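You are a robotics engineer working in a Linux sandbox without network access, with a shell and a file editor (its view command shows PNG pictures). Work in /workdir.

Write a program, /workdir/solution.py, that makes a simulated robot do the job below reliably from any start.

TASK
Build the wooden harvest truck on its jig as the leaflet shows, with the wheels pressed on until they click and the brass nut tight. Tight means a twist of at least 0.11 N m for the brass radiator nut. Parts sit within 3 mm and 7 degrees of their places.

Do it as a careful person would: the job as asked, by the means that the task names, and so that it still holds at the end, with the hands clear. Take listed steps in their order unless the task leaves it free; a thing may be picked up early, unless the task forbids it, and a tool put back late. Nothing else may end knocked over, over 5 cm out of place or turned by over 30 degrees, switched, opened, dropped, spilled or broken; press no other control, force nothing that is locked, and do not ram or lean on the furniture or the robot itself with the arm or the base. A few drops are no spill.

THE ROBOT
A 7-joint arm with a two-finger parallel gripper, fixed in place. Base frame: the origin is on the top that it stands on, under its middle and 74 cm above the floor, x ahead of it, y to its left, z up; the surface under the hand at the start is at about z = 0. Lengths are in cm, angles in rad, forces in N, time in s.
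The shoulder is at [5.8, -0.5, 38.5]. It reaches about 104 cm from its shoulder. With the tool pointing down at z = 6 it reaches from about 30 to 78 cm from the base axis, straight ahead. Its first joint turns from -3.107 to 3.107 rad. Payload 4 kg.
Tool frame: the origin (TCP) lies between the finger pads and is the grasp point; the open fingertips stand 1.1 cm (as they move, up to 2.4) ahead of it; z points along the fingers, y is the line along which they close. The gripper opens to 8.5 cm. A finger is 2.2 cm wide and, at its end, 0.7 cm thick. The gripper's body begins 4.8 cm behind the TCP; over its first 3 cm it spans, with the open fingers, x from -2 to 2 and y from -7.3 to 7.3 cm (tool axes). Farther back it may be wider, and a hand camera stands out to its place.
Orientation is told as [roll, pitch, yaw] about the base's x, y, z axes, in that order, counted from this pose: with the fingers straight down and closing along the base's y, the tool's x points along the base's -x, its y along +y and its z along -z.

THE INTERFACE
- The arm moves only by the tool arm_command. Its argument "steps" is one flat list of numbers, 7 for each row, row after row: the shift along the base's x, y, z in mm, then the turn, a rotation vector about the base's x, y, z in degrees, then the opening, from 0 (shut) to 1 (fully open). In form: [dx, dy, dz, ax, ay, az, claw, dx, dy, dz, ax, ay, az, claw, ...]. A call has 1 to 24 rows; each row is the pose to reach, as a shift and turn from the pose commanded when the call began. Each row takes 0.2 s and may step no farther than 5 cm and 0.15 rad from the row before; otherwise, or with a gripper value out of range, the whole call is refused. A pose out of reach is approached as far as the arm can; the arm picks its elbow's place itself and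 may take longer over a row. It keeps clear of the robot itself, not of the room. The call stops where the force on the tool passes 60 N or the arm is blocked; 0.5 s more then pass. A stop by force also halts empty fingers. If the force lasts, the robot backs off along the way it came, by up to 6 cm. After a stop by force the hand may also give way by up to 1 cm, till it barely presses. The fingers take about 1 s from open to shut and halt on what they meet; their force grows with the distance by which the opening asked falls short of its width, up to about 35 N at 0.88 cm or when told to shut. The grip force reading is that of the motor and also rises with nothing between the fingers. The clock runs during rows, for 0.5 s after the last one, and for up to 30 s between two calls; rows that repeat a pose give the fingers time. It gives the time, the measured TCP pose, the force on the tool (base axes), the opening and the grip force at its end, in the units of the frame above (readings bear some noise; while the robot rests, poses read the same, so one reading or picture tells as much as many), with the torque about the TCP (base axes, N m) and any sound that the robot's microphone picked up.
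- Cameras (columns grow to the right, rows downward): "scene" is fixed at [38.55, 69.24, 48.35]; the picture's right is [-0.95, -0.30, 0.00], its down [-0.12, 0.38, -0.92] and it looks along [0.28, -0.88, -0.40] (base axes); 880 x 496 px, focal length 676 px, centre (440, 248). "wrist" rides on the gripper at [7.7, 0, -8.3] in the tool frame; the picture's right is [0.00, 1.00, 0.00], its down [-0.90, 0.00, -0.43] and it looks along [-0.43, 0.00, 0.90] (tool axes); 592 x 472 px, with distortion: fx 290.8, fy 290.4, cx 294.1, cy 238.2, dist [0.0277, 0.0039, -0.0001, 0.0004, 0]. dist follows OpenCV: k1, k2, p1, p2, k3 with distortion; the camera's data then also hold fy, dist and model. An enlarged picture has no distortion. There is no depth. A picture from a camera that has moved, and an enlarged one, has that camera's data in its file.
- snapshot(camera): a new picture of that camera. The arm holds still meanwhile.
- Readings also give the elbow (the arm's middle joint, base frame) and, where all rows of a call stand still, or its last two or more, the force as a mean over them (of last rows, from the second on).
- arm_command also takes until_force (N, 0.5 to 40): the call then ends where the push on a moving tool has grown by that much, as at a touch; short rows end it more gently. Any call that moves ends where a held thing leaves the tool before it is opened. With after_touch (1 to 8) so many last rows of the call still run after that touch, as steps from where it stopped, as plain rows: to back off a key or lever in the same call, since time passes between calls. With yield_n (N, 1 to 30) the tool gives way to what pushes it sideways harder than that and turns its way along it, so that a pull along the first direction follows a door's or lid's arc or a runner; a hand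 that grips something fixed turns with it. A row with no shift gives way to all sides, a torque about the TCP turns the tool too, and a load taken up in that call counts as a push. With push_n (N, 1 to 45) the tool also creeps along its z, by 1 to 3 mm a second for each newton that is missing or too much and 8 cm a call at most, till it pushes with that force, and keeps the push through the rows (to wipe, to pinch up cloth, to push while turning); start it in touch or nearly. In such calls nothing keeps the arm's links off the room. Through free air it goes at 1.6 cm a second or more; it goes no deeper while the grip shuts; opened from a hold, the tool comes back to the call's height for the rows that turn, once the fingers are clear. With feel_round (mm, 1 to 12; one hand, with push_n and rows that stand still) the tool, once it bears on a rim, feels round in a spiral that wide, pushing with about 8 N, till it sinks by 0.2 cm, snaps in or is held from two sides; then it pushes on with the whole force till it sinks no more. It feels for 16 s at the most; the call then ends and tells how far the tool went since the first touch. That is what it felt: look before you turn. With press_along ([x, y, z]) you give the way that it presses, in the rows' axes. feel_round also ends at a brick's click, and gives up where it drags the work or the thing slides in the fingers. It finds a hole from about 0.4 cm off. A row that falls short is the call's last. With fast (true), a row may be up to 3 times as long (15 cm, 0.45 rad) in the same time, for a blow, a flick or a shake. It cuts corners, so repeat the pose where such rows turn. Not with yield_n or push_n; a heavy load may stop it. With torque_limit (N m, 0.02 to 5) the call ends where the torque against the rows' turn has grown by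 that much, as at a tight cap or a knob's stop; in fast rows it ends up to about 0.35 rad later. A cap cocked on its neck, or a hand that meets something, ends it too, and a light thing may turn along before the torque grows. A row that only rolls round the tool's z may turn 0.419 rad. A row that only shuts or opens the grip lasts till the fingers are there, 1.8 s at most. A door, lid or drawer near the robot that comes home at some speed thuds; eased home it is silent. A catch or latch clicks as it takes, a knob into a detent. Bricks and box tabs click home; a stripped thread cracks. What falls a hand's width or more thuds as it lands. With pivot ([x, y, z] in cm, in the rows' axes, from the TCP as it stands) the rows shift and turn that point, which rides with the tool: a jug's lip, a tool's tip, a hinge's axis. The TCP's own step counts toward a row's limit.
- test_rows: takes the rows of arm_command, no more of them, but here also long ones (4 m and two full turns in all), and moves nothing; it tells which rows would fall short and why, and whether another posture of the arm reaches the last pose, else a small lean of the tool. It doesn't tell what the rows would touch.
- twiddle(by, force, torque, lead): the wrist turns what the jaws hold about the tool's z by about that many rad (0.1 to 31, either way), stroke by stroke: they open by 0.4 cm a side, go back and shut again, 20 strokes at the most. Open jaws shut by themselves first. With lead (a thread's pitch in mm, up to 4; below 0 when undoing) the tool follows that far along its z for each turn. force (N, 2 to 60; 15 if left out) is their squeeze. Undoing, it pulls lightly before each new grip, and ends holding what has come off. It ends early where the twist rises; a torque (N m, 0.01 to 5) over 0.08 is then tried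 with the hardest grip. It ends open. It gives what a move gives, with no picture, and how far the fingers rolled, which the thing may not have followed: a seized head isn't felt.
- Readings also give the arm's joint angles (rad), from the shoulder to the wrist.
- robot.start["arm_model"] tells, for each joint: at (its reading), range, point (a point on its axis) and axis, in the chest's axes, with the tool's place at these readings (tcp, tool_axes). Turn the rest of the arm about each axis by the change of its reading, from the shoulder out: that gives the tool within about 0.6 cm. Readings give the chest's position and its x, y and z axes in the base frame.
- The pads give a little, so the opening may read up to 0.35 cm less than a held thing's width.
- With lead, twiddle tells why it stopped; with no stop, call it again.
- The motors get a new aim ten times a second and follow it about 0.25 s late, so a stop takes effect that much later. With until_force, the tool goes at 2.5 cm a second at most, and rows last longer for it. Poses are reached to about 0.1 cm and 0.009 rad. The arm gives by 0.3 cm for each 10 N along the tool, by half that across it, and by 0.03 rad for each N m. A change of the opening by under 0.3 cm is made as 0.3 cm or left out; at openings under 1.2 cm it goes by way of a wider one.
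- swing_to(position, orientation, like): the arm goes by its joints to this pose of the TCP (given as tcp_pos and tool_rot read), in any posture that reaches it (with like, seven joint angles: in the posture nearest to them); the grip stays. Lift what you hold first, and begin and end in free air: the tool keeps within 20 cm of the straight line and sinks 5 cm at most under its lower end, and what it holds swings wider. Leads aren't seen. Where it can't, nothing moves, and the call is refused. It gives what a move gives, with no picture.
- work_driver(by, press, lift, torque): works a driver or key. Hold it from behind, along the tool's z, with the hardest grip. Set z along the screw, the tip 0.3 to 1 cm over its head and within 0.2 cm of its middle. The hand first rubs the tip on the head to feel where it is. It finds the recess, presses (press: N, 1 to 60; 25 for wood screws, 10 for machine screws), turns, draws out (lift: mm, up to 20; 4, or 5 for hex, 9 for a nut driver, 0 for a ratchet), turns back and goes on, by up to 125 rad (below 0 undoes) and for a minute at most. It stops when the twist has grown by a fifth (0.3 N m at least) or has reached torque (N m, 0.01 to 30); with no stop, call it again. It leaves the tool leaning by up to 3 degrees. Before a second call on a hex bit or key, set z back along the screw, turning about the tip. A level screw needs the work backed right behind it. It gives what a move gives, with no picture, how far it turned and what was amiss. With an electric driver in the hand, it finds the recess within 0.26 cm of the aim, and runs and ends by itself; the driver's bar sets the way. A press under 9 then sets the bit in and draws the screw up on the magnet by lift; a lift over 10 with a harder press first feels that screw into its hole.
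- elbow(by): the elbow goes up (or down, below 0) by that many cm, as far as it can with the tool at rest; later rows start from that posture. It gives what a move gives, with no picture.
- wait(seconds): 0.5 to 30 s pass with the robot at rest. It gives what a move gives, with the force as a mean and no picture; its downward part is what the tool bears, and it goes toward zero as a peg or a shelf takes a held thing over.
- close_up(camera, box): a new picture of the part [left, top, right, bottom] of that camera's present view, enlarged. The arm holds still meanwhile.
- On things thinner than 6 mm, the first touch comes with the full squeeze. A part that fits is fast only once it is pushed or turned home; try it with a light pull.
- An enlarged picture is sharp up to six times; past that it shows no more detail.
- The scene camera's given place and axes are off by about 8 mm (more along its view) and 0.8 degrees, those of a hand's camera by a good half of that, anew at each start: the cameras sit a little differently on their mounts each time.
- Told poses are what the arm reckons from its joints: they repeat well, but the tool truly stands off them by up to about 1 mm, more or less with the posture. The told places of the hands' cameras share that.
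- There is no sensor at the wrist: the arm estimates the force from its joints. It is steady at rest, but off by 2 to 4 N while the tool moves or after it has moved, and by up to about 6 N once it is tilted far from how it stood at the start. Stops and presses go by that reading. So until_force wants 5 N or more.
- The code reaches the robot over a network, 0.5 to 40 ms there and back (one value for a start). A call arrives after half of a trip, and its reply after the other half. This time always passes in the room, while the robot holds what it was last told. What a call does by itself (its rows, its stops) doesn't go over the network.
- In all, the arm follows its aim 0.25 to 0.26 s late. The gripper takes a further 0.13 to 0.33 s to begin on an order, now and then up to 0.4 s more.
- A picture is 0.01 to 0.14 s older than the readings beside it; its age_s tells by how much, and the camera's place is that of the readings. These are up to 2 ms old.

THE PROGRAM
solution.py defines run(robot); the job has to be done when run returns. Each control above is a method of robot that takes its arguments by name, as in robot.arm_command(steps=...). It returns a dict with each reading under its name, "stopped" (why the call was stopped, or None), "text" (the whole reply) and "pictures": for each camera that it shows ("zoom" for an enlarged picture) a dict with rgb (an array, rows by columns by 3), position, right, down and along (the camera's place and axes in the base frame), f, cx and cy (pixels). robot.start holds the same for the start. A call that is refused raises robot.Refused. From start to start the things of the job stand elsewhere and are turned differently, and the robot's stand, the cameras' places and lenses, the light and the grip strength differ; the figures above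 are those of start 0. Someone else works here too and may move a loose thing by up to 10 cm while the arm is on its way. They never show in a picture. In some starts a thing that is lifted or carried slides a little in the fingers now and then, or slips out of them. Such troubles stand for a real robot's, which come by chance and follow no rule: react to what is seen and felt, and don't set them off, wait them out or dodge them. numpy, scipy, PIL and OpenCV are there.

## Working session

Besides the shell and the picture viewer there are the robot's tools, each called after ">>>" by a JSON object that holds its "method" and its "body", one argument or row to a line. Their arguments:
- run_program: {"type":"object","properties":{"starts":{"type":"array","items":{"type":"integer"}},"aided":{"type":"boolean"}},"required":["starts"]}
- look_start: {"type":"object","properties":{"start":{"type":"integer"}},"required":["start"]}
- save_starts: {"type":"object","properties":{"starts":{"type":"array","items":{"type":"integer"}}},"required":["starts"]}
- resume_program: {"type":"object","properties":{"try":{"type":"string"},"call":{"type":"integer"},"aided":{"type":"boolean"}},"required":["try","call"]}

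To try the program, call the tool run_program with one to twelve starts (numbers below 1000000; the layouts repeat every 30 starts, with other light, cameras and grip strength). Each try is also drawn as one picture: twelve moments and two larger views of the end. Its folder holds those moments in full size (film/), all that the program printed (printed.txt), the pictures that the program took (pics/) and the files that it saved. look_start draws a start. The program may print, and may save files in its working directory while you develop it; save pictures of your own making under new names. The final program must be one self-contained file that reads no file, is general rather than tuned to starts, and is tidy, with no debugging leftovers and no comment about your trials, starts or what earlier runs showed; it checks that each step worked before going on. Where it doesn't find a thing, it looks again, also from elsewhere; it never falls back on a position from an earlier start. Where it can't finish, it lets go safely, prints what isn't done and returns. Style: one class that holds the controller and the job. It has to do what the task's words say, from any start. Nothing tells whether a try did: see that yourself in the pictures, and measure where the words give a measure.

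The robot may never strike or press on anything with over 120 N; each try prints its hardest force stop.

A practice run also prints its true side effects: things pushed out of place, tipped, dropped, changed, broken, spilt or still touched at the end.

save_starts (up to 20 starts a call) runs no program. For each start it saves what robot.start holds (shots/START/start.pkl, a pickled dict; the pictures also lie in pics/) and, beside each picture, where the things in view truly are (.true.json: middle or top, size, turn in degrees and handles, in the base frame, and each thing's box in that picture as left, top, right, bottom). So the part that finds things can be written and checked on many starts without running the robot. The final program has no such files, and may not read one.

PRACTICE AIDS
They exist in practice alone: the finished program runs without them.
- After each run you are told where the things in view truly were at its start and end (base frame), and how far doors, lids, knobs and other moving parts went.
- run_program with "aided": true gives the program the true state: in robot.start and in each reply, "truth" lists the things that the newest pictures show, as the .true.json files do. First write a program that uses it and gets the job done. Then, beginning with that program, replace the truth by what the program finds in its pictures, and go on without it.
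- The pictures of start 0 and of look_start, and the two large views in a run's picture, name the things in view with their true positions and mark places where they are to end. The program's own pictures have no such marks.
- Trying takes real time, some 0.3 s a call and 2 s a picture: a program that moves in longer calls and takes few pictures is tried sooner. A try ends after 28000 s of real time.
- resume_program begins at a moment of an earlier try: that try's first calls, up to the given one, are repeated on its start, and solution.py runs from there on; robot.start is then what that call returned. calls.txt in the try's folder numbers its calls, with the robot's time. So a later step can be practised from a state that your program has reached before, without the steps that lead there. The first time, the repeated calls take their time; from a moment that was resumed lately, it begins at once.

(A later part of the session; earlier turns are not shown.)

```bash
cd /workdir; ls; ls dev dev/src; cat dev/build.sh; wc -l dev/src/*
```

```text
dev
pics
runs
shots
solution.py
start0
dev:
ba0.py
base.py
build.sh
cal.pkl
col.py
collect.py
fitlib.py
full.py
geo1.py
geo2.py
geo3.py
geo4.py
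geo5.py
he0.npy
kin_test.py
lay.py
mont.py
phys1.py
plan_test.py
src
truthworld.py
vt.py

dev/src:
10_head.py
20_parts.py
30_arm.py
40_vision.py
45_find.py
50_plan.py
#!/bin/bash
# usage: build.sh [extra dev file appended instead of the plain run()]
cd /workdir
cat dev/src/*.py > dev/full.py
if [ -n "$1" ]; then cat dev/full.py "$@" > solution.py; else cp dev/full.py solution.py; fi
  225 dev/src/10_head.py
  151 dev/src/20_parts.py
  152 dev/src/30_arm.py
  116 dev/src/40_vision.py
  126 dev/src/45_find.py
   39 dev/src/50_plan.py
  809 total
```

```bash
cd /workdir; cat dev/src/10_head.py dev/src/20_parts.py
```

```text
"""Builds the wooden harvest truck on its jig, in the order of the leaflet.

Lengths are in cm and poses are 4 x 4 matrices. Parts are located by fitting their outlines to
pictures of the hand camera, which is first calibrated on the holes in the chassis.
"""
from heapq import heappop, heappush
from itertools import product
from types import SimpleNamespace

import cv2
import numpy as np
from scipy.optimize import least_squares
from scipy.spatial.transform import Rotation

inv, norm, pi = np.linalg.inv, np.linalg.norm, np.pi


# Geometry.

def frame(at=(0, 0, 0), turn=(0, 0, 0)):
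    """The pose with this origin and this rotation vector."""
    pose = np.eye(4)
    pose[:3, :3] = Rotation.from_rotvec(turn).as_matrix()
    pose[:3, 3] = at
    return pose


def about(axis, angle):
    """The turn about one of the axes, or a stack of them for an array of angles."""
    pose = np.tile(np.eye(4), np.shape(angle) + (1, 1))
    a, b = (axis + 1) % 3, (axis + 2) % 3
    pose[..., a, a] = pose[..., b, b] = np.cos(angle)
    pose[..., b, a], pose[..., a, b] = np.sin(angle), -np.sin(angle)
    return pose


def shifted(pose, shift):
    """The pose moved by a shift along the outer axes."""
    pose = np.array(pose)
    pose[..., :3, 3] += shift
    return pose


def flat(x=0.0, y=0.0, z=0.0, yaw=0.0):
    """An upright pose."""
    return shifted(about(2, yaw), (x, y, z))


def apply(pose, points):
    """The points, given in the frame of a pose (or of each pose of a stack), in the outer frame."""
    origin = pose[..., None, :3, 3] if pose.ndim > 2 else pose[:3, 3]
    return np.asarray(points, float) @ np.swapaxes(pose[..., :3, :3], -1, -2) + origin


def turn_between(a, b):
    """The rotation vector, in the outer axes, that turns pose a into pose b."""
    return Rotation.from_matrix(b[:3, :3] @ a[:3, :3].T).as_rotvec()


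def heading(pose):
    return np.arctan2(pose[1, 0], pose[0, 0])


def wrapped(angle):
    return (angle + pi) % (2 * pi) - pi


def rounded(corners, radius):
    """Points whose hull is that of the corners, grown by the radius."""
    around, up = np.meshgrid(np.arange(16) * pi / 8, np.linspace(-pi / 2, pi / 2, 9))
    ball = np.stack([np.cos(around) * np.cos(up), np.sin(around) * np.cos(up), np.sin(up)], -1)
    points = np.asarray(corners, float)[:, None] + radius * ball.reshape(-1, 3)
    return np.unique(points.reshape(-1, 3).round(6), axis=0)


def block(low, high, radius=0.0):
    """Points of a box, with rounded edges if a radius is given."""
    corners = np.array(list(product(*zip(np.add(low, radius), np.subtract(high, radius)))))
    return rounded(corners, radius) if radius else corners


def turned(profile, at=(0, 0, 0), axis=2, count=40):
    """Points of a turned piece, from (radius, height) pairs along one of the axes."""
    angle = np.arange(count) * 2 * pi / count
    rings = [np.c_[r * np.cos(angle), r * np.sin(angle), np.full(count, h)] for r, h in profile]
    return np.roll(np.concatenate(rings), axis - 2, axis=1) + at


def box(low, high):
    """A solid box, as its pose and half sizes."""
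    return flat(*np.add(low, high) / 2), np.subtract(high, low) / 2


def drum(radius, half_length, at, axis=2):
    """A solid cylinder along y or z, as its pose, radius and half length."""
    return flat(*at) @ about(0, (2 - axis) * pi / 2), np.array([radius, half_length])


def placed(pose, solids):
    return [(pose @ place, half) for place, half in solids]


def clearance(centres, radii, solids):
    """The least gap between the solids and each set of balls in a stack, up to 3 cm."""
    gap = np.full(len(centres), 3.0)
    low, high = (centres - radii[:, None]).min(1), (centres + radii[:, None]).max(1)
    for pose, half in solids:
        reach = np.abs(pose[:3, :3]) @ half[[0, -2, -1]] + 3
        near = ((low < pose[:3, 3] + reach) & (high > pose[:3, 3] - reach)).all(1)
        local = np.abs((centres[near] - pose[:3, 3]) @ pose[:3, :3])
        if len(half) == 2:
            local = np.stack([np.hypot(local[..., 0], local[..., 1]), local[..., 2]], -1)
        out = local - half
        distance = norm(np.maximum(out, 0), axis=-1) + np.minimum(out.max(-1), 0)
        gap[near] = np.minimum(gap[near], (distance - radii).min(-1))
    return gap


def hidden(eye, points, solids):
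    """Which of the points lie behind one of the solids, seen from the eye."""
    covered = np.zeros(len(points), bool)
    for pose, half in solids:
        origin = (eye - pose[:3, 3]) @ pose[:3, :3]
        ways = (points - eye) @ pose[:3, :3] + 1e-9
        a, b = (half[[0, -2, -1]] - origin) / ways, (-half[[0, -2, -1]] - origin) / ways
        enter, leave = np.minimum(a, b).max(1).clip(0), np.maximum(a, b).min(1).clip(None, 1)
        inside = enter < leave
        if len(half) == 2:
            nearest = np.clip(-ways[:, :2] @ origin[:2] / (ways[:, :2] ** 2).sum(1), enter, leave)
            inside &= norm(origin[:2] + nearest[:, None] * ways[:, :2], axis=1) < half[0]
        covered |= inside
    return covered


def grown(solids, by):
    return [(pose, half + by) for pose, half in solids]


# The robot.

UP = np.array([0.0, 0.0, 1.0])
TOOL_DOWN = np.diag([-1.0, 1.0, -1.0, 1.0])
FULL_OPENING = 8.5
SHOULDER = np.array([6.0, 0.0, 38.5])
UPPER_ARM, FOREARM, HAND = 42.08, 31.43, 30.95
SHOULDER_OFFSET, ELBOW_OFFSET = -1.17, 1.28
JOINT_LOW = np.array([-3.05, -2.2, -3.05, 0.2, -3.05, -2.04, -3.05])
JOINT_HIGH = np.array([3.05, 2.2, 3.05, 2.53, 3.05, 2.04, 3.05])
CAMERA = np.array([[0, -0.903, -0.43, 7.7], [1, 0, 0, 0], [0, -0.43, 0.903, -8.1], [0, 0, 0, 1]])
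SWIVELS = np.array([0, 0.3, -0.3, 0.6, -0.6, 1.0, -1.0])
STAND = [box((-10.5, -13.5, 6.5), (12.7, 21.5, 10.5)), drum(10, 3.5, (0, 0, 3.5)),
         drum(4, 40, (-5, 17.5, 50)), drum(6.5, 17, (6, 0, 27))]


def fingertip(width):
    """How far the fingertips stand ahead of the TCP at this opening."""
    return np.sqrt(5.75 ** 2 - (width / 2 - 0.55) ** 2) - 3.3


def hand_balls(width):
    """Balls (x, y, z, radius) that fill the hand at this opening, in the tool frame."""
    tip, inner = fingertip(width), width / 2
    pad = [(x, inner + y, tip - z, 0.1) for x, y, z in product((-1, 0, 1), (0.1, 0.65), (0.1, 0.9, 1.8, 2.7, 3.65))]
    back = [(x, inner + 0.95, tip - z, 0.5) for x, z in product((-0.4, 0.4), (1.1, 2.0, 3.0))]
    swing = np.array([inner - 0.55, tip + 3.3])
    links = [(x, 1.32 + share * swing[0], -7.7 + share * swing[1], 0.65)
             for x, share in product((-1.35, 0, 1.35), (0.4, 0.7, 1.0))]
    outer = [(0, inner + 1.7, tip - 4.2, 1.1), (0, inner + 2, tip - 6.2, 1.3), (0, 5.3, -7.5, 2)]
    finger = np.array(pad + back + links + outer)
    palm = [(x, y, -6, 1.2) for x, y in product((-1, 1), (-1.2, 1.2))]
    body = [(0, 0, -10.5, 4.3), (0, 0, -15, 5.1), (0, 0, -20, 5.1), (0, 0, -25, 5.3), (0, 0, -HAND, 6.5),
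            (-4.8, -1, -8.9, 2), (-4.8, 1, -8.9, 2), (-4.8, 0, -11.5, 2.4), (8.3, 0, -9.8, 2.9),
            (6.3, -3, -15.5, 3), (6.3, 0, -15.5, 3), (6.3, 3, -15.5, 3)]
    return np.concatenate([finger, finger * [1, -1, 1, 1], palm, body])


def hand_solids(width):
    """What of the hand may block its camera's view at this opening, in the tool frame."""
    tip, inner = fingertip(width), width / 2
    link = flat(0, 1.32, -7.7) @ about(0, -np.arctan2(inner - 0.55, tip + 3.3))
    finger = [box((-1.2, inner - 0.04, tip - 3.9), (1.2, inner + 0.9, tip + 0.1)),
              box((-1.4, inner + 0.5, tip - 5), (1.4, inner + 1.7, tip - 0.2))]
    finger += placed(link, [box((-2.05, -0.55, 0), (2.05, 4, 6.4))])
    return finger + placed(about(2, pi), finger) + [box((-2.2, -3, -9), (2.2, 3, -4.5))]


def arm_frames(joints):
    """The poses of the elbow and of the tool for a stack of joint angles."""
    q = np.moveaxis(joints, -1, 0)
    upper = flat(*SHOULDER) @ about(2, q[0]) @ about(1, q[1]) @ flat(y=SHOULDER_OFFSET) @ about(2, -q[2])
    elbow = upper @ flat(0, ELBOW_OFFSET, UPPER_ARM) @ about(1, q[3])
    wrist = elbow @ flat(z=FOREARM) @ about(2, -q[4]) @ about(1, q[5]) @ about(2, -q[6])
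    return elbow, wrist @ flat(z=HAND, yaw=pi)


def arm_joints(poses, swivel):
    """Joint angles for a stack of tool poses with the third joint given; NaN where out of reach."""
    x, y, z = np.moveaxis(poses[..., :3, 3] - HAND * poses[..., :3, 2] - SHOULDER, -1, 0)
    cos, sin = np.cos(swivel), np.sin(swivel)
    a, b = 2 * UPPER_ARM * FOREARM, -2 * SHOULDER_OFFSET * FOREARM * sin
    c = (x * x + y * y + z * z - UPPER_ARM ** 2 - FOREARM ** 2 - SHOULDER_OFFSET ** 2 - ELBOW_OFFSET ** 2
         - 2 * SHOULDER_OFFSET * ELBOW_OFFSET * cos)
    with np.errstate(invalid='ignore'):
        bend = np.arctan2(b, a) + np.arccos(c / np.hypot(a, b))
        ahead = cos * FOREARM * np.sin(bend) + sin * ELBOW_OFFSET
        aside = cos * ELBOW_OFFSET - sin * FOREARM * np.sin(bend) + SHOULDER_OFFSET
        out = np.sqrt(x * x + y * y - aside * aside)
    turn = np.arctan2(y, x) - np.arctan2(aside, out)
    lean = np.arctan2(out, z) - np.arctan2(ahead, UPPER_ARM + FOREARM * np.cos(bend))
    forearm = about(2, turn) @ about(1, lean) @ about(2, -swivel) @ about(1, bend)
    wrist = np.swapaxes(forearm, -1, -2) @ poses @ about(2, pi)
    side = np.where(wrist[..., 0, 2] < -0.7 * np.abs(wrist[..., 1, 2]), -1, 1)
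    return np.stack([turn, lean, np.broadcast_to(swivel, turn.shape), bend,
                     -np.arctan2(side * wrist[..., 1, 2], side * wrist[..., 0, 2]),
                     side * np.arccos(np.clip(wrist[..., 2, 2], -1, 1)),
                     -np.arctan2(side * wrist[..., 2, 1], -side * wrist[..., 2, 0])], -1)


def strain(joints):
    """How awkward each posture of a stack is; infinite where the arm cannot take it."""
    room = np.minimum(joints - JOINT_LOW, JOINT_HIGH - joints)
    cost = np.abs(joints[..., 2]) + 4 * (np.maximum(0.35 - room, 0) ** 2).sum(-1) / 0.35
    cost += 3 * np.maximum(0.3 - np.abs(joints[..., 5]), 0)
    return np.where((room > 0.04).all(-1), cost, np.inf)


# The work. An outline is a set of points with, for a flat mark, the way that it faces. A colour is
# the range of log(red / green), log(blue / green) and log(brightness), less those of the table.

TILTS = np.radians(np.arange(-64, 65, 8))
ONCE, TWICE, ROUND = about(2, [0]), about(2, [0, pi]), about(2, np.arange(24) * pi / 12)
BOTH, ACROSS = (0, pi), (pi / 2, -pi / 2)


def body(points):
    return np.asarray(points, float), None


def mark(corners, facing):
    corners = np.asarray(corners, float)
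    return np.concatenate(np.linspace(corners, np.roll(corners, 1, 0), 12)), np.asarray(facing, float)


def top(half_x, half_y, z, x=0.0):
    return mark([(x + a * half_x, b * half_y, z) for a, b in ((1, 1), (1, -1), (-1, -1), (-1, 1))], UP)


def ring(radius, at, axis=2, side=1):
    return turned([(radius, 0)], at, axis), side * np.eye(3)[axis]


def pegs(spacing):
    return [body(turned([(0.3, -0.05), (0.3, -0.86), (0.16, -1.1)], (x, 0, 0), count=16)) for x in (spacing, -spacing)]


def grips(width, low, lead, spots=(0,), yaws=(0,), cost=0.0):
    """Tool poses, in the frame of a part, whose fingertips reach down to the height low.

    The fingers close along y, turned by each of the yaws; they bear on the spots across that line,
    about lead behind their tips, and are tilted about it in every way.
    """
    poses, costs = [], []
    for yaw, spot, tilt in product(yaws, spots, TILTS):
        tip = flat(spot - lead * np.sin(tilt), 0, low + 1.1 * abs(np.sin(tilt)))
        poses.append(about(2, yaw) @ tip @ about(1, tilt) @ TOOL_DOWN @ flat(z=-fingertip(width)))
        costs.append(cost + 0.3 * abs(spot) + abs(tilt))
    return SimpleNamespace(width=width, poses=np.array(poses), costs=np.array(costs))


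def kind(name, colour, outlines, solids, symmetries=ONCE, entry=(0, 0, 0), holds=()):
    """A kind of thing; entry leads from its place on the truck to where it is just clear of it."""
    points = outlines[0][0]
    low, high = points.min(0), points.max(0)
    return SimpleNamespace(name=name, colour=np.array(colour), outlines=outlines, solids=solids, symmetries=symmetries,
                           entry=np.array(entry, float), grips=holds, middle=(low + high) / 2, size=high - low)


TEAL = [(-0.9, -0.3), (-0.1, 0.4), (-2.2, 0.4)]
DARK = [(-0.2, 0.08), (-0.1, 0.3), (-2.6, -0.7)]
PALE = [(-0.12, 0.0), (0.055, 0.25), (-0.3, 0.6)]

WHEEL = kind(
    'wheel', DARK,
    [body(turned([(2.25, -0.8), (2.5, -0.55), (2.5, 0.55), (2.25, 0.8)], axis=1))]
    + [ring(radius, (0, 0.8 * side, 0), 1, side) for radius, side in product((1.9, 1.42, 0.5), (1, -1))],
    [drum(2.5, 0.55, (0, 0, 0), axis=1), drum(2.25, 0.8, (0, 0, 0), axis=1)],
    np.concatenate([turn @ about(1, np.arange(36) * pi / 18) for turn in TWICE]), (0, 1.5, 0),
    [grips(5.0, -0.9, 0.9, (0.4, -0.4), ACROSS[:1])])
CAB = kind(
    'cab', TEAL,
    [body(rounded([(x, y, z) for y in (-2.58, 2.58) for x, z in
                   ((-2.48, 0.3), (2.48, 0.3), (2.48, 6.28), (-1.5, 6.28), (-2.48, 3.7))], 0.32)),
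     mark([(2.81, -1.6, 4.4), (2.81, 1.6, 4.4), (2.81, 1.6, 5.75), (2.81, -1.6, 5.75)], (1, 0, 0)),
     mark([(-2.72, -2.3, 4.1), (-2.72, 2.3, 4.1), (-1.93, 2.3, 6.1), (-1.93, -2.3, 6.1)], (-0.93, 0, 0.37))]
    + [mark([(x, 2.91 * side, z) for x, z in ((-2.08, 3.9), (-1.27, 5.9), (1.91, 5.9), (1.91, 3.9))], (0, side, 0))
       for side in (1, -1)],
    [box((-2.8, -2.9, 0), (2.8, 2.9, 4.2)), box((-1.9, -2.9, 3), (2.8, 2.9, 6.6))], ONCE, (0, 0, 1.3),
    [grips(5.8, 3.5, 1.2, (0, 1.2, -1.2), BOTH), grips(5.6, 1.2, 1.0, (1.6, -1.6), ACROSS, cost=1)])
GRILLE = kind(
    'grille', [(-0.15, 0.0), (0.08, 0.3), (-1.0, 0.3)],
    [body(block((-2.8, -0.4, 0), (2.8, 0.4, 3.2), 0.22))] + pegs(1.4),
    [box((-2.8, -0.4, 0), (2.8, 0.4, 3.2))], ONCE, (0, 0, 1.1),
    [grips(0.8, 1.4, 0.8, (0, 1.5, -1.5), BOTH), grips(5.6, 1.2, 0.9, (0,), ACROSS, cost=1)])
HOOD = kind(
    'hood', TEAL, [body(block((-3.2, -2.4, 0), (3.2, 2.4, 3.4), 0.72)), ring(0.34, (-1.2, 0, 3.4))],
    [box((-3.2, -2.4, 0), (3.2, 2.4, 3.4))], ONCE, (0, 0, 4.2),
    [grips(4.8, 1.7, 0.5, (0, 1.3, -1.3), BOTH), grips(4.8, 0.8, 0.9, (0, 1.3, -1.3), BOTH, cost=-0.1),
     grips(6.4, 0.8, 0.9, (0,), ACROSS, cost=0.5)])
NUT = kind(
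    'nut', [(0.0, 0.35), (-1.7, -0.5), (-1.6, 0.2)],
    [body(turned([(1.036, 0), (1.036, 1.09), (0.8, 1.57)])), ring(0.8, (0, 0, 1.57))],
    [drum(1.04, 0.55, (0, 0, 0.55)), drum(0.8, 0.8, (0, 0, 0.8))], ROUND, (0, 0, 0.8), [grips(2.08, 0.3, 0.3)])
BALE = kind(
    'bale', [(0.0, 0.14), (-0.65, -0.25), (-0.55, 0.3)],
    [body(block((-4, -1.9, 0), (4, 1.9, 1.6), 0.32)), ring(0.35, (2, 0, 1.6)), ring(0.35, (-2, 0, 1.6))],
    [box((-4, -1.9, 0), (4, 1.9, 1.6))], TWICE, (0, 0, 2.9),
    [grips(3.8, 0.4, 0.4, (0, 2.3, -2.3)), grips(8.0, 0.4, 0.4, (0,), ACROSS[:1], cost=2)])
SIDE = kind(
    'side', [(0.16, 0.42), (-0.55, -0.15), (-1.6, -0.2)],
    [body(block((-4.2, -0.19, 0), (4.2, 0.19, 2.8), 0.08)), top(4.18, 0.17, 2.77)]
    + [body(block((x - 0.35, -0.35, 0), (x + 0.35, 0.35, 2.8), 0.08)) for x in (-2.9, 0, 2.9)] + pegs(2.9),
    [box((-4.2, -0.19, 0), (4.2, 0.19, 2.8))] + [box((x - 0.35, -0.35, 0), (x + 0.35, 0.35, 2.8)) for x in (-2.9, 0, 2.9)],
    TWICE, (0, 0, 1.1), [grips(0.7, 1.95, 0.4, (0, 2.9, -2.9))])
TAILGATE = kind(
    'tailgate', [(-0.08, 0.0), (0.02, 0.15), (-0.1, 0.6)],
    [body(block((-2.8, -0.35, 0), (2.8, 0.35, 2.6), 0.16)), top(2.78, 0.33, 2.52)] + pegs(1.2),
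    [box((-2.8, -0.35, 0), (2.8, 0.35, 2.6))], TWICE, (0, 0, 1.1),
    [grips(0.7, 1.75, 0.4, (0, 1.5, -1.5)), grips(5.6, 1.0, 0.8, (0,), ACROSS[:1], cost=1)])
ORANGE, WHITE = (
    kind(name, colour,
         [body(turned([(1.75 * (1 - abs(z) ** 3.33) ** 0.3, 1.525 * (1 + z)) for z in np.sin(np.linspace(-1.5, 1.5, 19))])),
          ring(0.49, (0, 0, 3.02)), ring(0.22, (0, 0, 3.9))],
         [drum(1.75, 0.9, (0, 0, 1.52)), drum(1.2, 1.52, (0, 0, 1.52)), drum(0.25, 0.45, (0, 0, 3.45))], ROUND, (0, 0, 1.3),
         [grips(3.55, 1.33, 0.3), grips(3.55, 0.6, 0.9, cost=-0.1)])
    for name, colour in (('orange pumpkin', [(0.42, 1.1), (-1.1, -0.2), (-1.6, 0.1)]), ('white pumpkin', PALE)))

# The frame of the chassis lies in the middle of its deck, with x toward the tailgate.
DECK_HEIGHT = 4.2
PINS = [(-8.3, 4.2), (-5.5, 1.3), (-2.1, 1.3), (0.3, 1.3), (4.4, 2.9), (8.4, 2.9)]
AXLES = [(x, side) for side in (1, -1) for x in (-7.3, 6.9)]
CHASSIS = kind(
    'chassis', [(0.05, 0.2), (-0.12, 0.06), (-1.0, -0.3)],
    [top(11.7, 3, 0)]
    + [ring(0.31, (x, side * y, 0)) for x, y in ((-10.9, 1.4), (3.5, 2.45), (9.3, 2.45), (11.15, 1.2)) for side in (1, -1)]
    + [body(turned([(0.3, 0), (0.3, height - 0.24), (0.17, height)], (x, 0, 0), count=16)) for x, height in PINS],
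    [box((-11.7, -3, -4.2), (11.7, 3, 0)), box((-2.2, -3.9, -4.2), (2.2, 3.9, -0.3)),
     box((-12.7, -1.6, -4.2), (12.7, 1.6, -0.3)), box((-15, -1.6, -4.2), (15, 1.6, -3.4))]
    + [drum(0.3, height / 2, (x, 0, height / 2)) for x, height in PINS]
    + [drum(0.3, 0.9, (x, 3.9 * side, -0.7), axis=1) for x, side in AXLES])
ROOM = [box((-200, -200, -10), (200, 200, -DECK_HEIGHT)), box((-200, 44, -10), (200, 60, 200))]
LEAFLET = kind(
    'leaflet', PALE, [mark([(-21, -9.65, 0.2), (21, -9.65, 0.2), (21, 3.7, 26.5), (-21, 3.7, 26.5)], (0, -0.89, 0.45))],
    [box((-21, -9.65, 0), (21, 9.65, 0.3)), (flat(0, -2.9, 13.3) @ about(0, -0.47), np.array([21, 0.2, 14.9]))])

# The racks, and where the parts stand in them.
WHEEL_SLOTS = [(WHEEL, flat(0, y, 3.3)) for y in (-6, -2, 2, 6)]
PANEL_SLOTS = [(part, flat(0, y, 1.8)) for part, y in ((GRILLE, 5.7), (TAILGATE, 1.9), (SIDE, -1.9), (SIDE, -5.7))]
WHEEL_RACK, PANEL_RACK = (
    kind(name, colour,
         [top(x, y, z)] + [body(apply(slot, part.outlines[0][0])) for part, slot in slots],
         [box((-x, -y, 0), (x, y, z))], symmetries)
    for name, colour, (x, y, z), slots, symmetries in (
        ('wheel rack', [(-0.2, 0.25), (-0.35, 0.3), (-2.6, -0.25)], (3.2, 8.2, 1.3), WHEEL_SLOTS, TWICE),
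        ('panel rack', [(0.06, 0.42), (-0.55, -0.07), (-1.6, 0.2)], (5.6, 7.5, 1.8), PANEL_SLOTS, ONCE)))

# The leaflet's steps: each part, and its place in the frame of the chassis.
STEPS = [(WHEEL, flat(x, 4.1 * side, -0.7, 0 if side > 0 else pi)) for x, side in AXLES] + [
    (CAB, flat(-0.9)), (GRILLE, flat(-10.9, yaw=pi / 2)), (HOOD, flat(-7.1)), (NUT, flat(-8.3, 0, 3.4)),
    (BALE, flat(6.4)), (SIDE, flat(6.4, 2.45)), (SIDE, flat(6.4, -2.45)), (TAILGATE, flat(11.15, yaw=pi / 2)),
    (ORANGE, flat(4.4, 0, 1.6)), (WHITE, flat(8.4, 0, 1.6))]

# How far a fit may be expected to move a pose: along x, y and z, then about them.
ON_TABLE = np.array([1, 1, 0.03, 0.003, 0.003, 0.5])
IN_HAND = np.array([0.3, 0.1, 0.3, 0.04, 0.15, 0.04])
FREE = np.array([1, 1, 1, 0.1, 0.1, 0.1])
```

```bash
cd /workdir; cat dev/src/30_arm.py dev/src/40_vision.py
```

```text
class Setback(Exception):
    """A step did not work out as planned."""


class TruckBuilder:
    """Controls the robot and does the job."""

    def __init__(self, robot):
        self.robot = robot
        self.now = robot.start
        self.claw = 1.0
        self.mount_error = np.eye(4)
        self.chassis = None
        self.table = 0.0
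        self.fixtures = list(STAND)
        self.parts = []
        self.held = None
        self.in_hand = None

    # Moving the arm.

    def call(self, control, **arguments):
        self.now = getattr(self.robot, control)(**arguments)
        return self.now

    def tool(self):
        pose = flat(*self.now['tcp_pos'])
        pose[:3, :3] = Rotation.from_euler('xyz', self.now['tool_rot']).as_matrix()
        return pose @ TOOL_DOWN

    def shift(self, by, turn=(0, 0, 0), step=2.0, **options):
        """Moves the tool along a straight line, by rows of at most this step."""
        by, turn = np.asarray(by, float), np.asarray(turn, float)
        count = int(np.clip(np.ceil(max(norm(by) / step, norm(turn) / 0.1)), 1, 24))
        rows = [[*10 * by * share, *np.degrees(turn) * share, self.claw] for share in np.arange(1, count + 1) / count]
        return self.call('arm_command', steps=np.ravel(rows).tolist(), **options)

    def move(self, pose, **options):
        here = self.tool()
        return self.shift(pose[:3, 3] - here[:3, 3], turn_between(here, pose), **options)

    def settle(self, pose):
        """Brings the tool to a pose in free air as exactly as it goes."""
        for _ in range(4):
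            here = self.tool()
            if norm(pose[:3, 3] - here[:3, 3]) < 0.025 and norm(turn_between(here, pose)) < 0.004:
                return
            if self.move(pose)['stopped']:
                raise Setback(self.now['stopped'])
        if norm(pose[:3, 3] - self.tool()[:3, 3]) > 0.15:
            raise Setback('the arm does not reach its pose')

    def open(self, width):
        self.claw = float(np.clip(width / FULL_OPENING, 0, 1))
        return self.shift((0, 0, 0))

    def obstacles(self, but=None):
        return self.fixtures + [solid for part in self.parts if part is not but and part is not self.held
                                for solid in placed(part.pose, part.kind.solids)]

    def load(self):
        """Balls that fill the hand and what it holds, in the tool frame."""
        balls = hand_balls(min(self.now['opening'], FULL_OPENING))
        for pose, half in placed(self.in_hand, self.held.kind.solids) if self.held else []:
            grid = np.array(list(product((-1, 0, 1), repeat=3))) * half[[0, -2, -1]]
            balls = np.r_[balls, np.c_[apply(pose, grid), np.zeros(len(grid))]]
        return balls

    def room(self, joints):
        """The gap between the room and the arm with its load, for each posture of a stack."""
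        elbow, tool = arm_frames(joints)
        balls = self.load()
        centres = np.concatenate([apply(tool, balls[:, :3]), apply(elbow, np.outer([0, 10, 20], UP))], 1)
        return clearance(centres, np.r_[balls[:, 3], 6, 5.5, 5.5], self.obstacles())

    def posture(self, pose):
        """The easiest joint angles for a pose."""
        options = arm_joints(pose[None], SWIVELS)
        cost = strain(options) + 0.05 * np.abs(options - self.now['joint angles']).sum(1)
        cost[np.isfinite(cost)] += 5 * np.maximum(1 - self.room(options[np.isfinite(cost)]), 0)
        if np.isinf(cost.min()):
            raise Setback('a pose is out of reach')
        return options[cost.argmin()]

    def way_is_clear(self, start, end):
        """Whether the joints can go straight from one posture to another."""
        ends = arm_frames(np.array([start, end]))[1][:, :3, 3]
        count = int(norm(ends[1] - ends[0]) / 1.5 + np.abs(end - start).max() / 0.1) + 3
        joints = np.linspace(start, end, count)
        path = arm_frames(joints)[1][:, :3, 3]
        if norm(path - np.linspace(*ends, count), axis=1).max() > 14 or path[:, 2].min() < ends[:, 2].min() - 3:
            return False
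        gap = self.room(joints)
        leeway = [gap[k] - 0.15 + 0.2 * norm(path - path[k], axis=1) for k in (0, -1)]
        return (gap >= np.minimum(2.0, np.minimum(*leeway))).all()

    def route(self, start, end):
        """The shortest clear chain of postures from start to end, by way of raised ones."""
        stops = []
        for joints in (start, end):
            pose = arm_frames(joints)[1]
            raised = [shifted(pose, way * far) for way in (UP, -pose[:3, 2]) for far in (4, 9, 18, 30)]
            stops += list(arm_joints(np.array(raised), joints[2]))
        for share, height in product((0.25, 0.5, 0.75), (10, 18, 36)):
            between = arm_frames(start + share * (end - start))[1]
            between[2, 3] = height
            stops.append(arm_joints(between, 0.0))
            if self.chassis is not None:
                between[:2, 3] = (between[:2, 3] + self.chassis[:2, 3]) / 2
                stops.append(arm_joints(between, 0.0))
        stops = np.array(stops)[np.isfinite(strain(np.array(stops)))]
        stops = np.r_[[start, end], stops[self.room(stops) >= 2.0]]
        places = arm_frames(stops)[1][:, :3, 3]
        queue, reached = [(0.0, [0])], set()
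        while queue:
            length, chain = heappop(queue)
            last = chain[-1]
            if last in reached or (last and not self.way_is_clear(stops[chain[-2]], stops[last])):
                continue
            if last == 1:
                return stops[chain[1:]]
            reached.add(last)
            legs = 10 + norm(places - places[last], axis=1) + 6 * np.abs(stops - stops[last]).max(1)
            for stop in set(range(len(stops))) - reached:
                heappush(queue, (length + legs[stop], chain + [stop]))
        raise Setback('there is no clear way')

    def swing(self, pose, joints):
        angles = Rotation.from_matrix((pose @ TOOL_DOWN)[:3, :3]).as_euler('xyz')
        try:
            self.call('swing_to', position=pose[:3, 3].tolist(), orientation=angles.tolist(), like=joints.tolist())
        except self.robot.Refused as refusal:
            raise Setback(str(refusal))
        if self.now['stopped']:
            raise Setback(self.now['stopped'])

    def travel(self, pose):
        """Takes the tool to a pose in free air, round everything that is known."""
        for joints in self.route(np.array(self.now['joint angles']), self.posture(pose)):
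            self.swing(arm_frames(joints)[1], joints)

    def above(self, pose):
        """The lowest pose over this one at which the hand and its load are in free air."""
        poses = np.array([shifted(pose, UP * height) for height in np.arange(1.5, 12, 0.75)])
        poses = poses[np.isfinite(strain(arm_joints(poses[:, None], SWIVELS)).min(1))]
        if not len(poses):
            raise Setback('a pose is out of reach')
        balls = self.load()
        gap = clearance(apply(poses, balls[:, :3]), balls[:, 3], self.obstacles())
        return poses[np.minimum(gap, 2.3).argmax()]

    # Seeing.

    def view_of(self, picture):
        told = flat(*picture['position'])
        told[:3, :3] = Rotation.from_matrix(np.transpose([picture[way] for way in ('right', 'down', 'along')])).as_matrix()
        shades = cv2.GaussianBlur(np.log(picture['rgb'].astype(np.float32) + 8), (0, 0), 0.8)
        tints = shades @ np.float32([[1, 0, 1 / 3], [-1, -1, 1 / 3], [0, 1, 1 / 3]])
        return SimpleNamespace(told=told, pose=told @ self.mount_error, focal=picture['f'], tints=tints,
                               centre=np.array([picture['cx'], picture['cy']]) - 0.5,
                               hand=placed(self.tool(), hand_solids(min(self.now['opening'], FULL_OPENING))))

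    def look(self, at=None, span=0.0):
        """A picture of the hand camera: its whole view, or enlarged to this span round a point."""
        lens = self.robot.start['pictures']['wrist']
        size = np.array(lens['rgb'].shape[1::-1])
        middle = half = size / 2
        if at is not None:
            x, y, z = apply(inv(self.tool() @ CAMERA), at)
            half = half * np.clip(lens['f'] * span / max(z, 1) / size[1], 1 / 6, 1)
            middle = np.clip(np.add([lens['cx'], lens['cy']], lens['f'] * np.array([x, y]) / max(z, 1)), half, size - half)
        edges = np.r_[middle - half, middle + half].astype(int).tolist()
        return self.view_of(self.robot.close_up(camera='wrist', box=edges)['pictures']['zoom'])

    @staticmethod
    def project(view, points):
        """The pixels of points, and the number of pixels to a cm there."""
        local = (points - view.pose[:3, 3]) @ view.pose[:3, :3]
        scale = view.focal / np.maximum(local[..., 2:], 0.1)
        return view.centre + scale * local[..., :2], scale

    @staticmethod
    def sample(image, pixels):
        """The values of an image at rows of pixels; zero outside it."""
        pixels = pixels.astype(np.float32)
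        return cv2.remap(image, pixels[..., 0], pixels[..., 1], cv2.INTER_LINEAR)

    def in_sight(self, view, points, solids):
        pixels = self.project(view, points)[0]
        seen = ((pixels > 3) & (pixels < np.array(view.tints.shape[1::-1]) - 4)).all(1)
        seen[seen] = ~hidden(view.pose[:3, 3], points[seen], view.hand + solids)
        return seen

    def trace(self, view, outlines, pose, spacing):
        """Points along the outlines of a thing as it is seen, and their outward normals in the picture."""
        found, normals = [np.zeros((0, 3))], [np.zeros((0, 2))]
        for points, facing in outlines:
            points = apply(pose, points)
            points = points[(points - view.pose[:3, 3]) @ view.pose[:3, 2] > 2]
            sight = view.pose[:3, 3] - points.sum(0) / max(len(points), 1)
            if len(points) < 4 or (facing is not None and pose[:3, :3] @ facing @ sight < 0.15 * norm(sight)):
                continue
            pixels = self.project(view, points)[0]
            first = cv2.convexHull(pixels.astype(np.float32), returnPoints=False)[:, 0]
            second = np.roll(first, -1)
            sides = pixels[second] - pixels[first]
            lengths = norm(sides, axis=1) + 1e-9
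            count = max(int(lengths.sum() / spacing), 14)
            along = (np.arange(count) + 0.5) / count * lengths.sum()
            k = np.searchsorted(np.cumsum(lengths), along)
            back = (np.cumsum(lengths)[k] - along) / lengths[k]
            found.append(points[second[k]] + (points[first[k]] - points[second[k]]) * back[:, None])
            normals.append(sides[k, ::-1] * [1, -1] / lengths[k, None])
        return np.concatenate(found), np.concatenate(normals)

    def match(self, view, thing, pose, reach, solids):
        """Finds the edges within reach of a thing's outlines.

        Gives the points of the thing that have one, the planes through the camera in which they are
        seen (as normals in the camera's frame), and how many points were in sight.
        """
        points, normals = self.trace(view, thing.outlines, pose, 5)
        seen = self.in_sight(view, points, solids + placed(pose, grown(thing.solids, -0.14 if thing is not HOOD else -0.35)))
        points, normals = points[seen], normals[seen]
        if not len(points):
            return points, points, 0
        pixels, scale = self.project(view, points)
        span = max(reach * np.median(scale), 1.5)
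        steps = np.arange(-np.ceil(span) - 1, np.ceil(span) + 1.1, 0.5)
        across = pixels[:, None] + steps[:, None] * normals[:, None]
        profile = sum(self.sample(view.tints, across + aside * normals[:, None, ::-1] * [1, -1]) for aside in (-1.5, 0, 1.5))
        slope = norm((profile[:, 2:] - profile[:, :-2]) * [0.5, 0.5, 0.33], axis=2)
        before, peak, after = slope[:, :-2], slope[:, 1:-1], slope[:, 2:]
        worth = np.sqrt(peak) * np.exp(-0.5 * (steps[2:-2] / span) ** 2) * ((peak >= before) & (peak > after) & (peak > 0.02))
        row, k = np.arange(len(points)), worth.argmax(1)
        bend = np.minimum(before - 2 * peak + after, -1e-6)[row, k]
        offset = steps[2:-2][k] + 0.25 * (before - after)[row, k] / bend
        planes = np.c_[normals, -((normals * (pixels - view.centre)).sum(1) + offset) / view.focal]
        good = worth[row, k] > 0
        return apply(inv(pose), points[good]), (planes / norm(planes, axis=1, keepdims=True))[good], len(points)

    def fit(self, views, thing, pose, leeway, reach=0.4, axes=np.eye(4), solids=()):
        """Fits a thing's pose to the edges in pictures; gives it and the share of the outline that agrees.

        The leeway, along and about the given axes, tells how firmly the first guess is held.
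        """
        pivot = shifted(axes, apply(pose, thing.middle) - axes[:3, 3])
        local, step, quality = inv(pivot) @ pose, np.zeros(6), 0.0
        grain = max(0.012, 0.25 / min(self.project(view, pivot[:3, 3])[1][0] for view in views))
        for reach in np.geomspace(reach, min(reach, 0.06), 4):
            matches = [self.match(view, thing, pose, reach, list(solids)) for view in views]
            points = np.concatenate([found for found, _, _ in matches])
            if len(points) < 10:
                return pose, 0.0
            normals = np.concatenate([planes @ view.pose[:3, :3].T for view, (_, planes, _) in zip(views, matches)])
            eyes = np.concatenate([np.tile(view.pose[:3, 3], (len(found), 1)) for view, (found, _, _) in zip(views, matches)])
            for _ in range(5):
                miss = ((apply(pose, points) - eyes) * normals).sum(1)
                ways = normals @ pivot[:3, :3]
                slopes = np.c_[ways, np.cross(apply(local, points), ways)]
                weights = 60 / max(len(miss), 60) / (grain ** 2 + (reach / 4) ** 2 + miss ** 2 * 2)
                step -= np.linalg.solve((slopes.T * weights) @ slopes + np.diag(leeway ** -2.0),
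                                        (slopes.T * weights) @ miss + step / leeway ** 2)
                pose = pivot @ frame(step[:3], step[3:]) @ local
            quality = (np.abs(miss) < 0.04 + 2 * grain).sum() / sum(count for _, _, count in matches)
        return pose, quality
```

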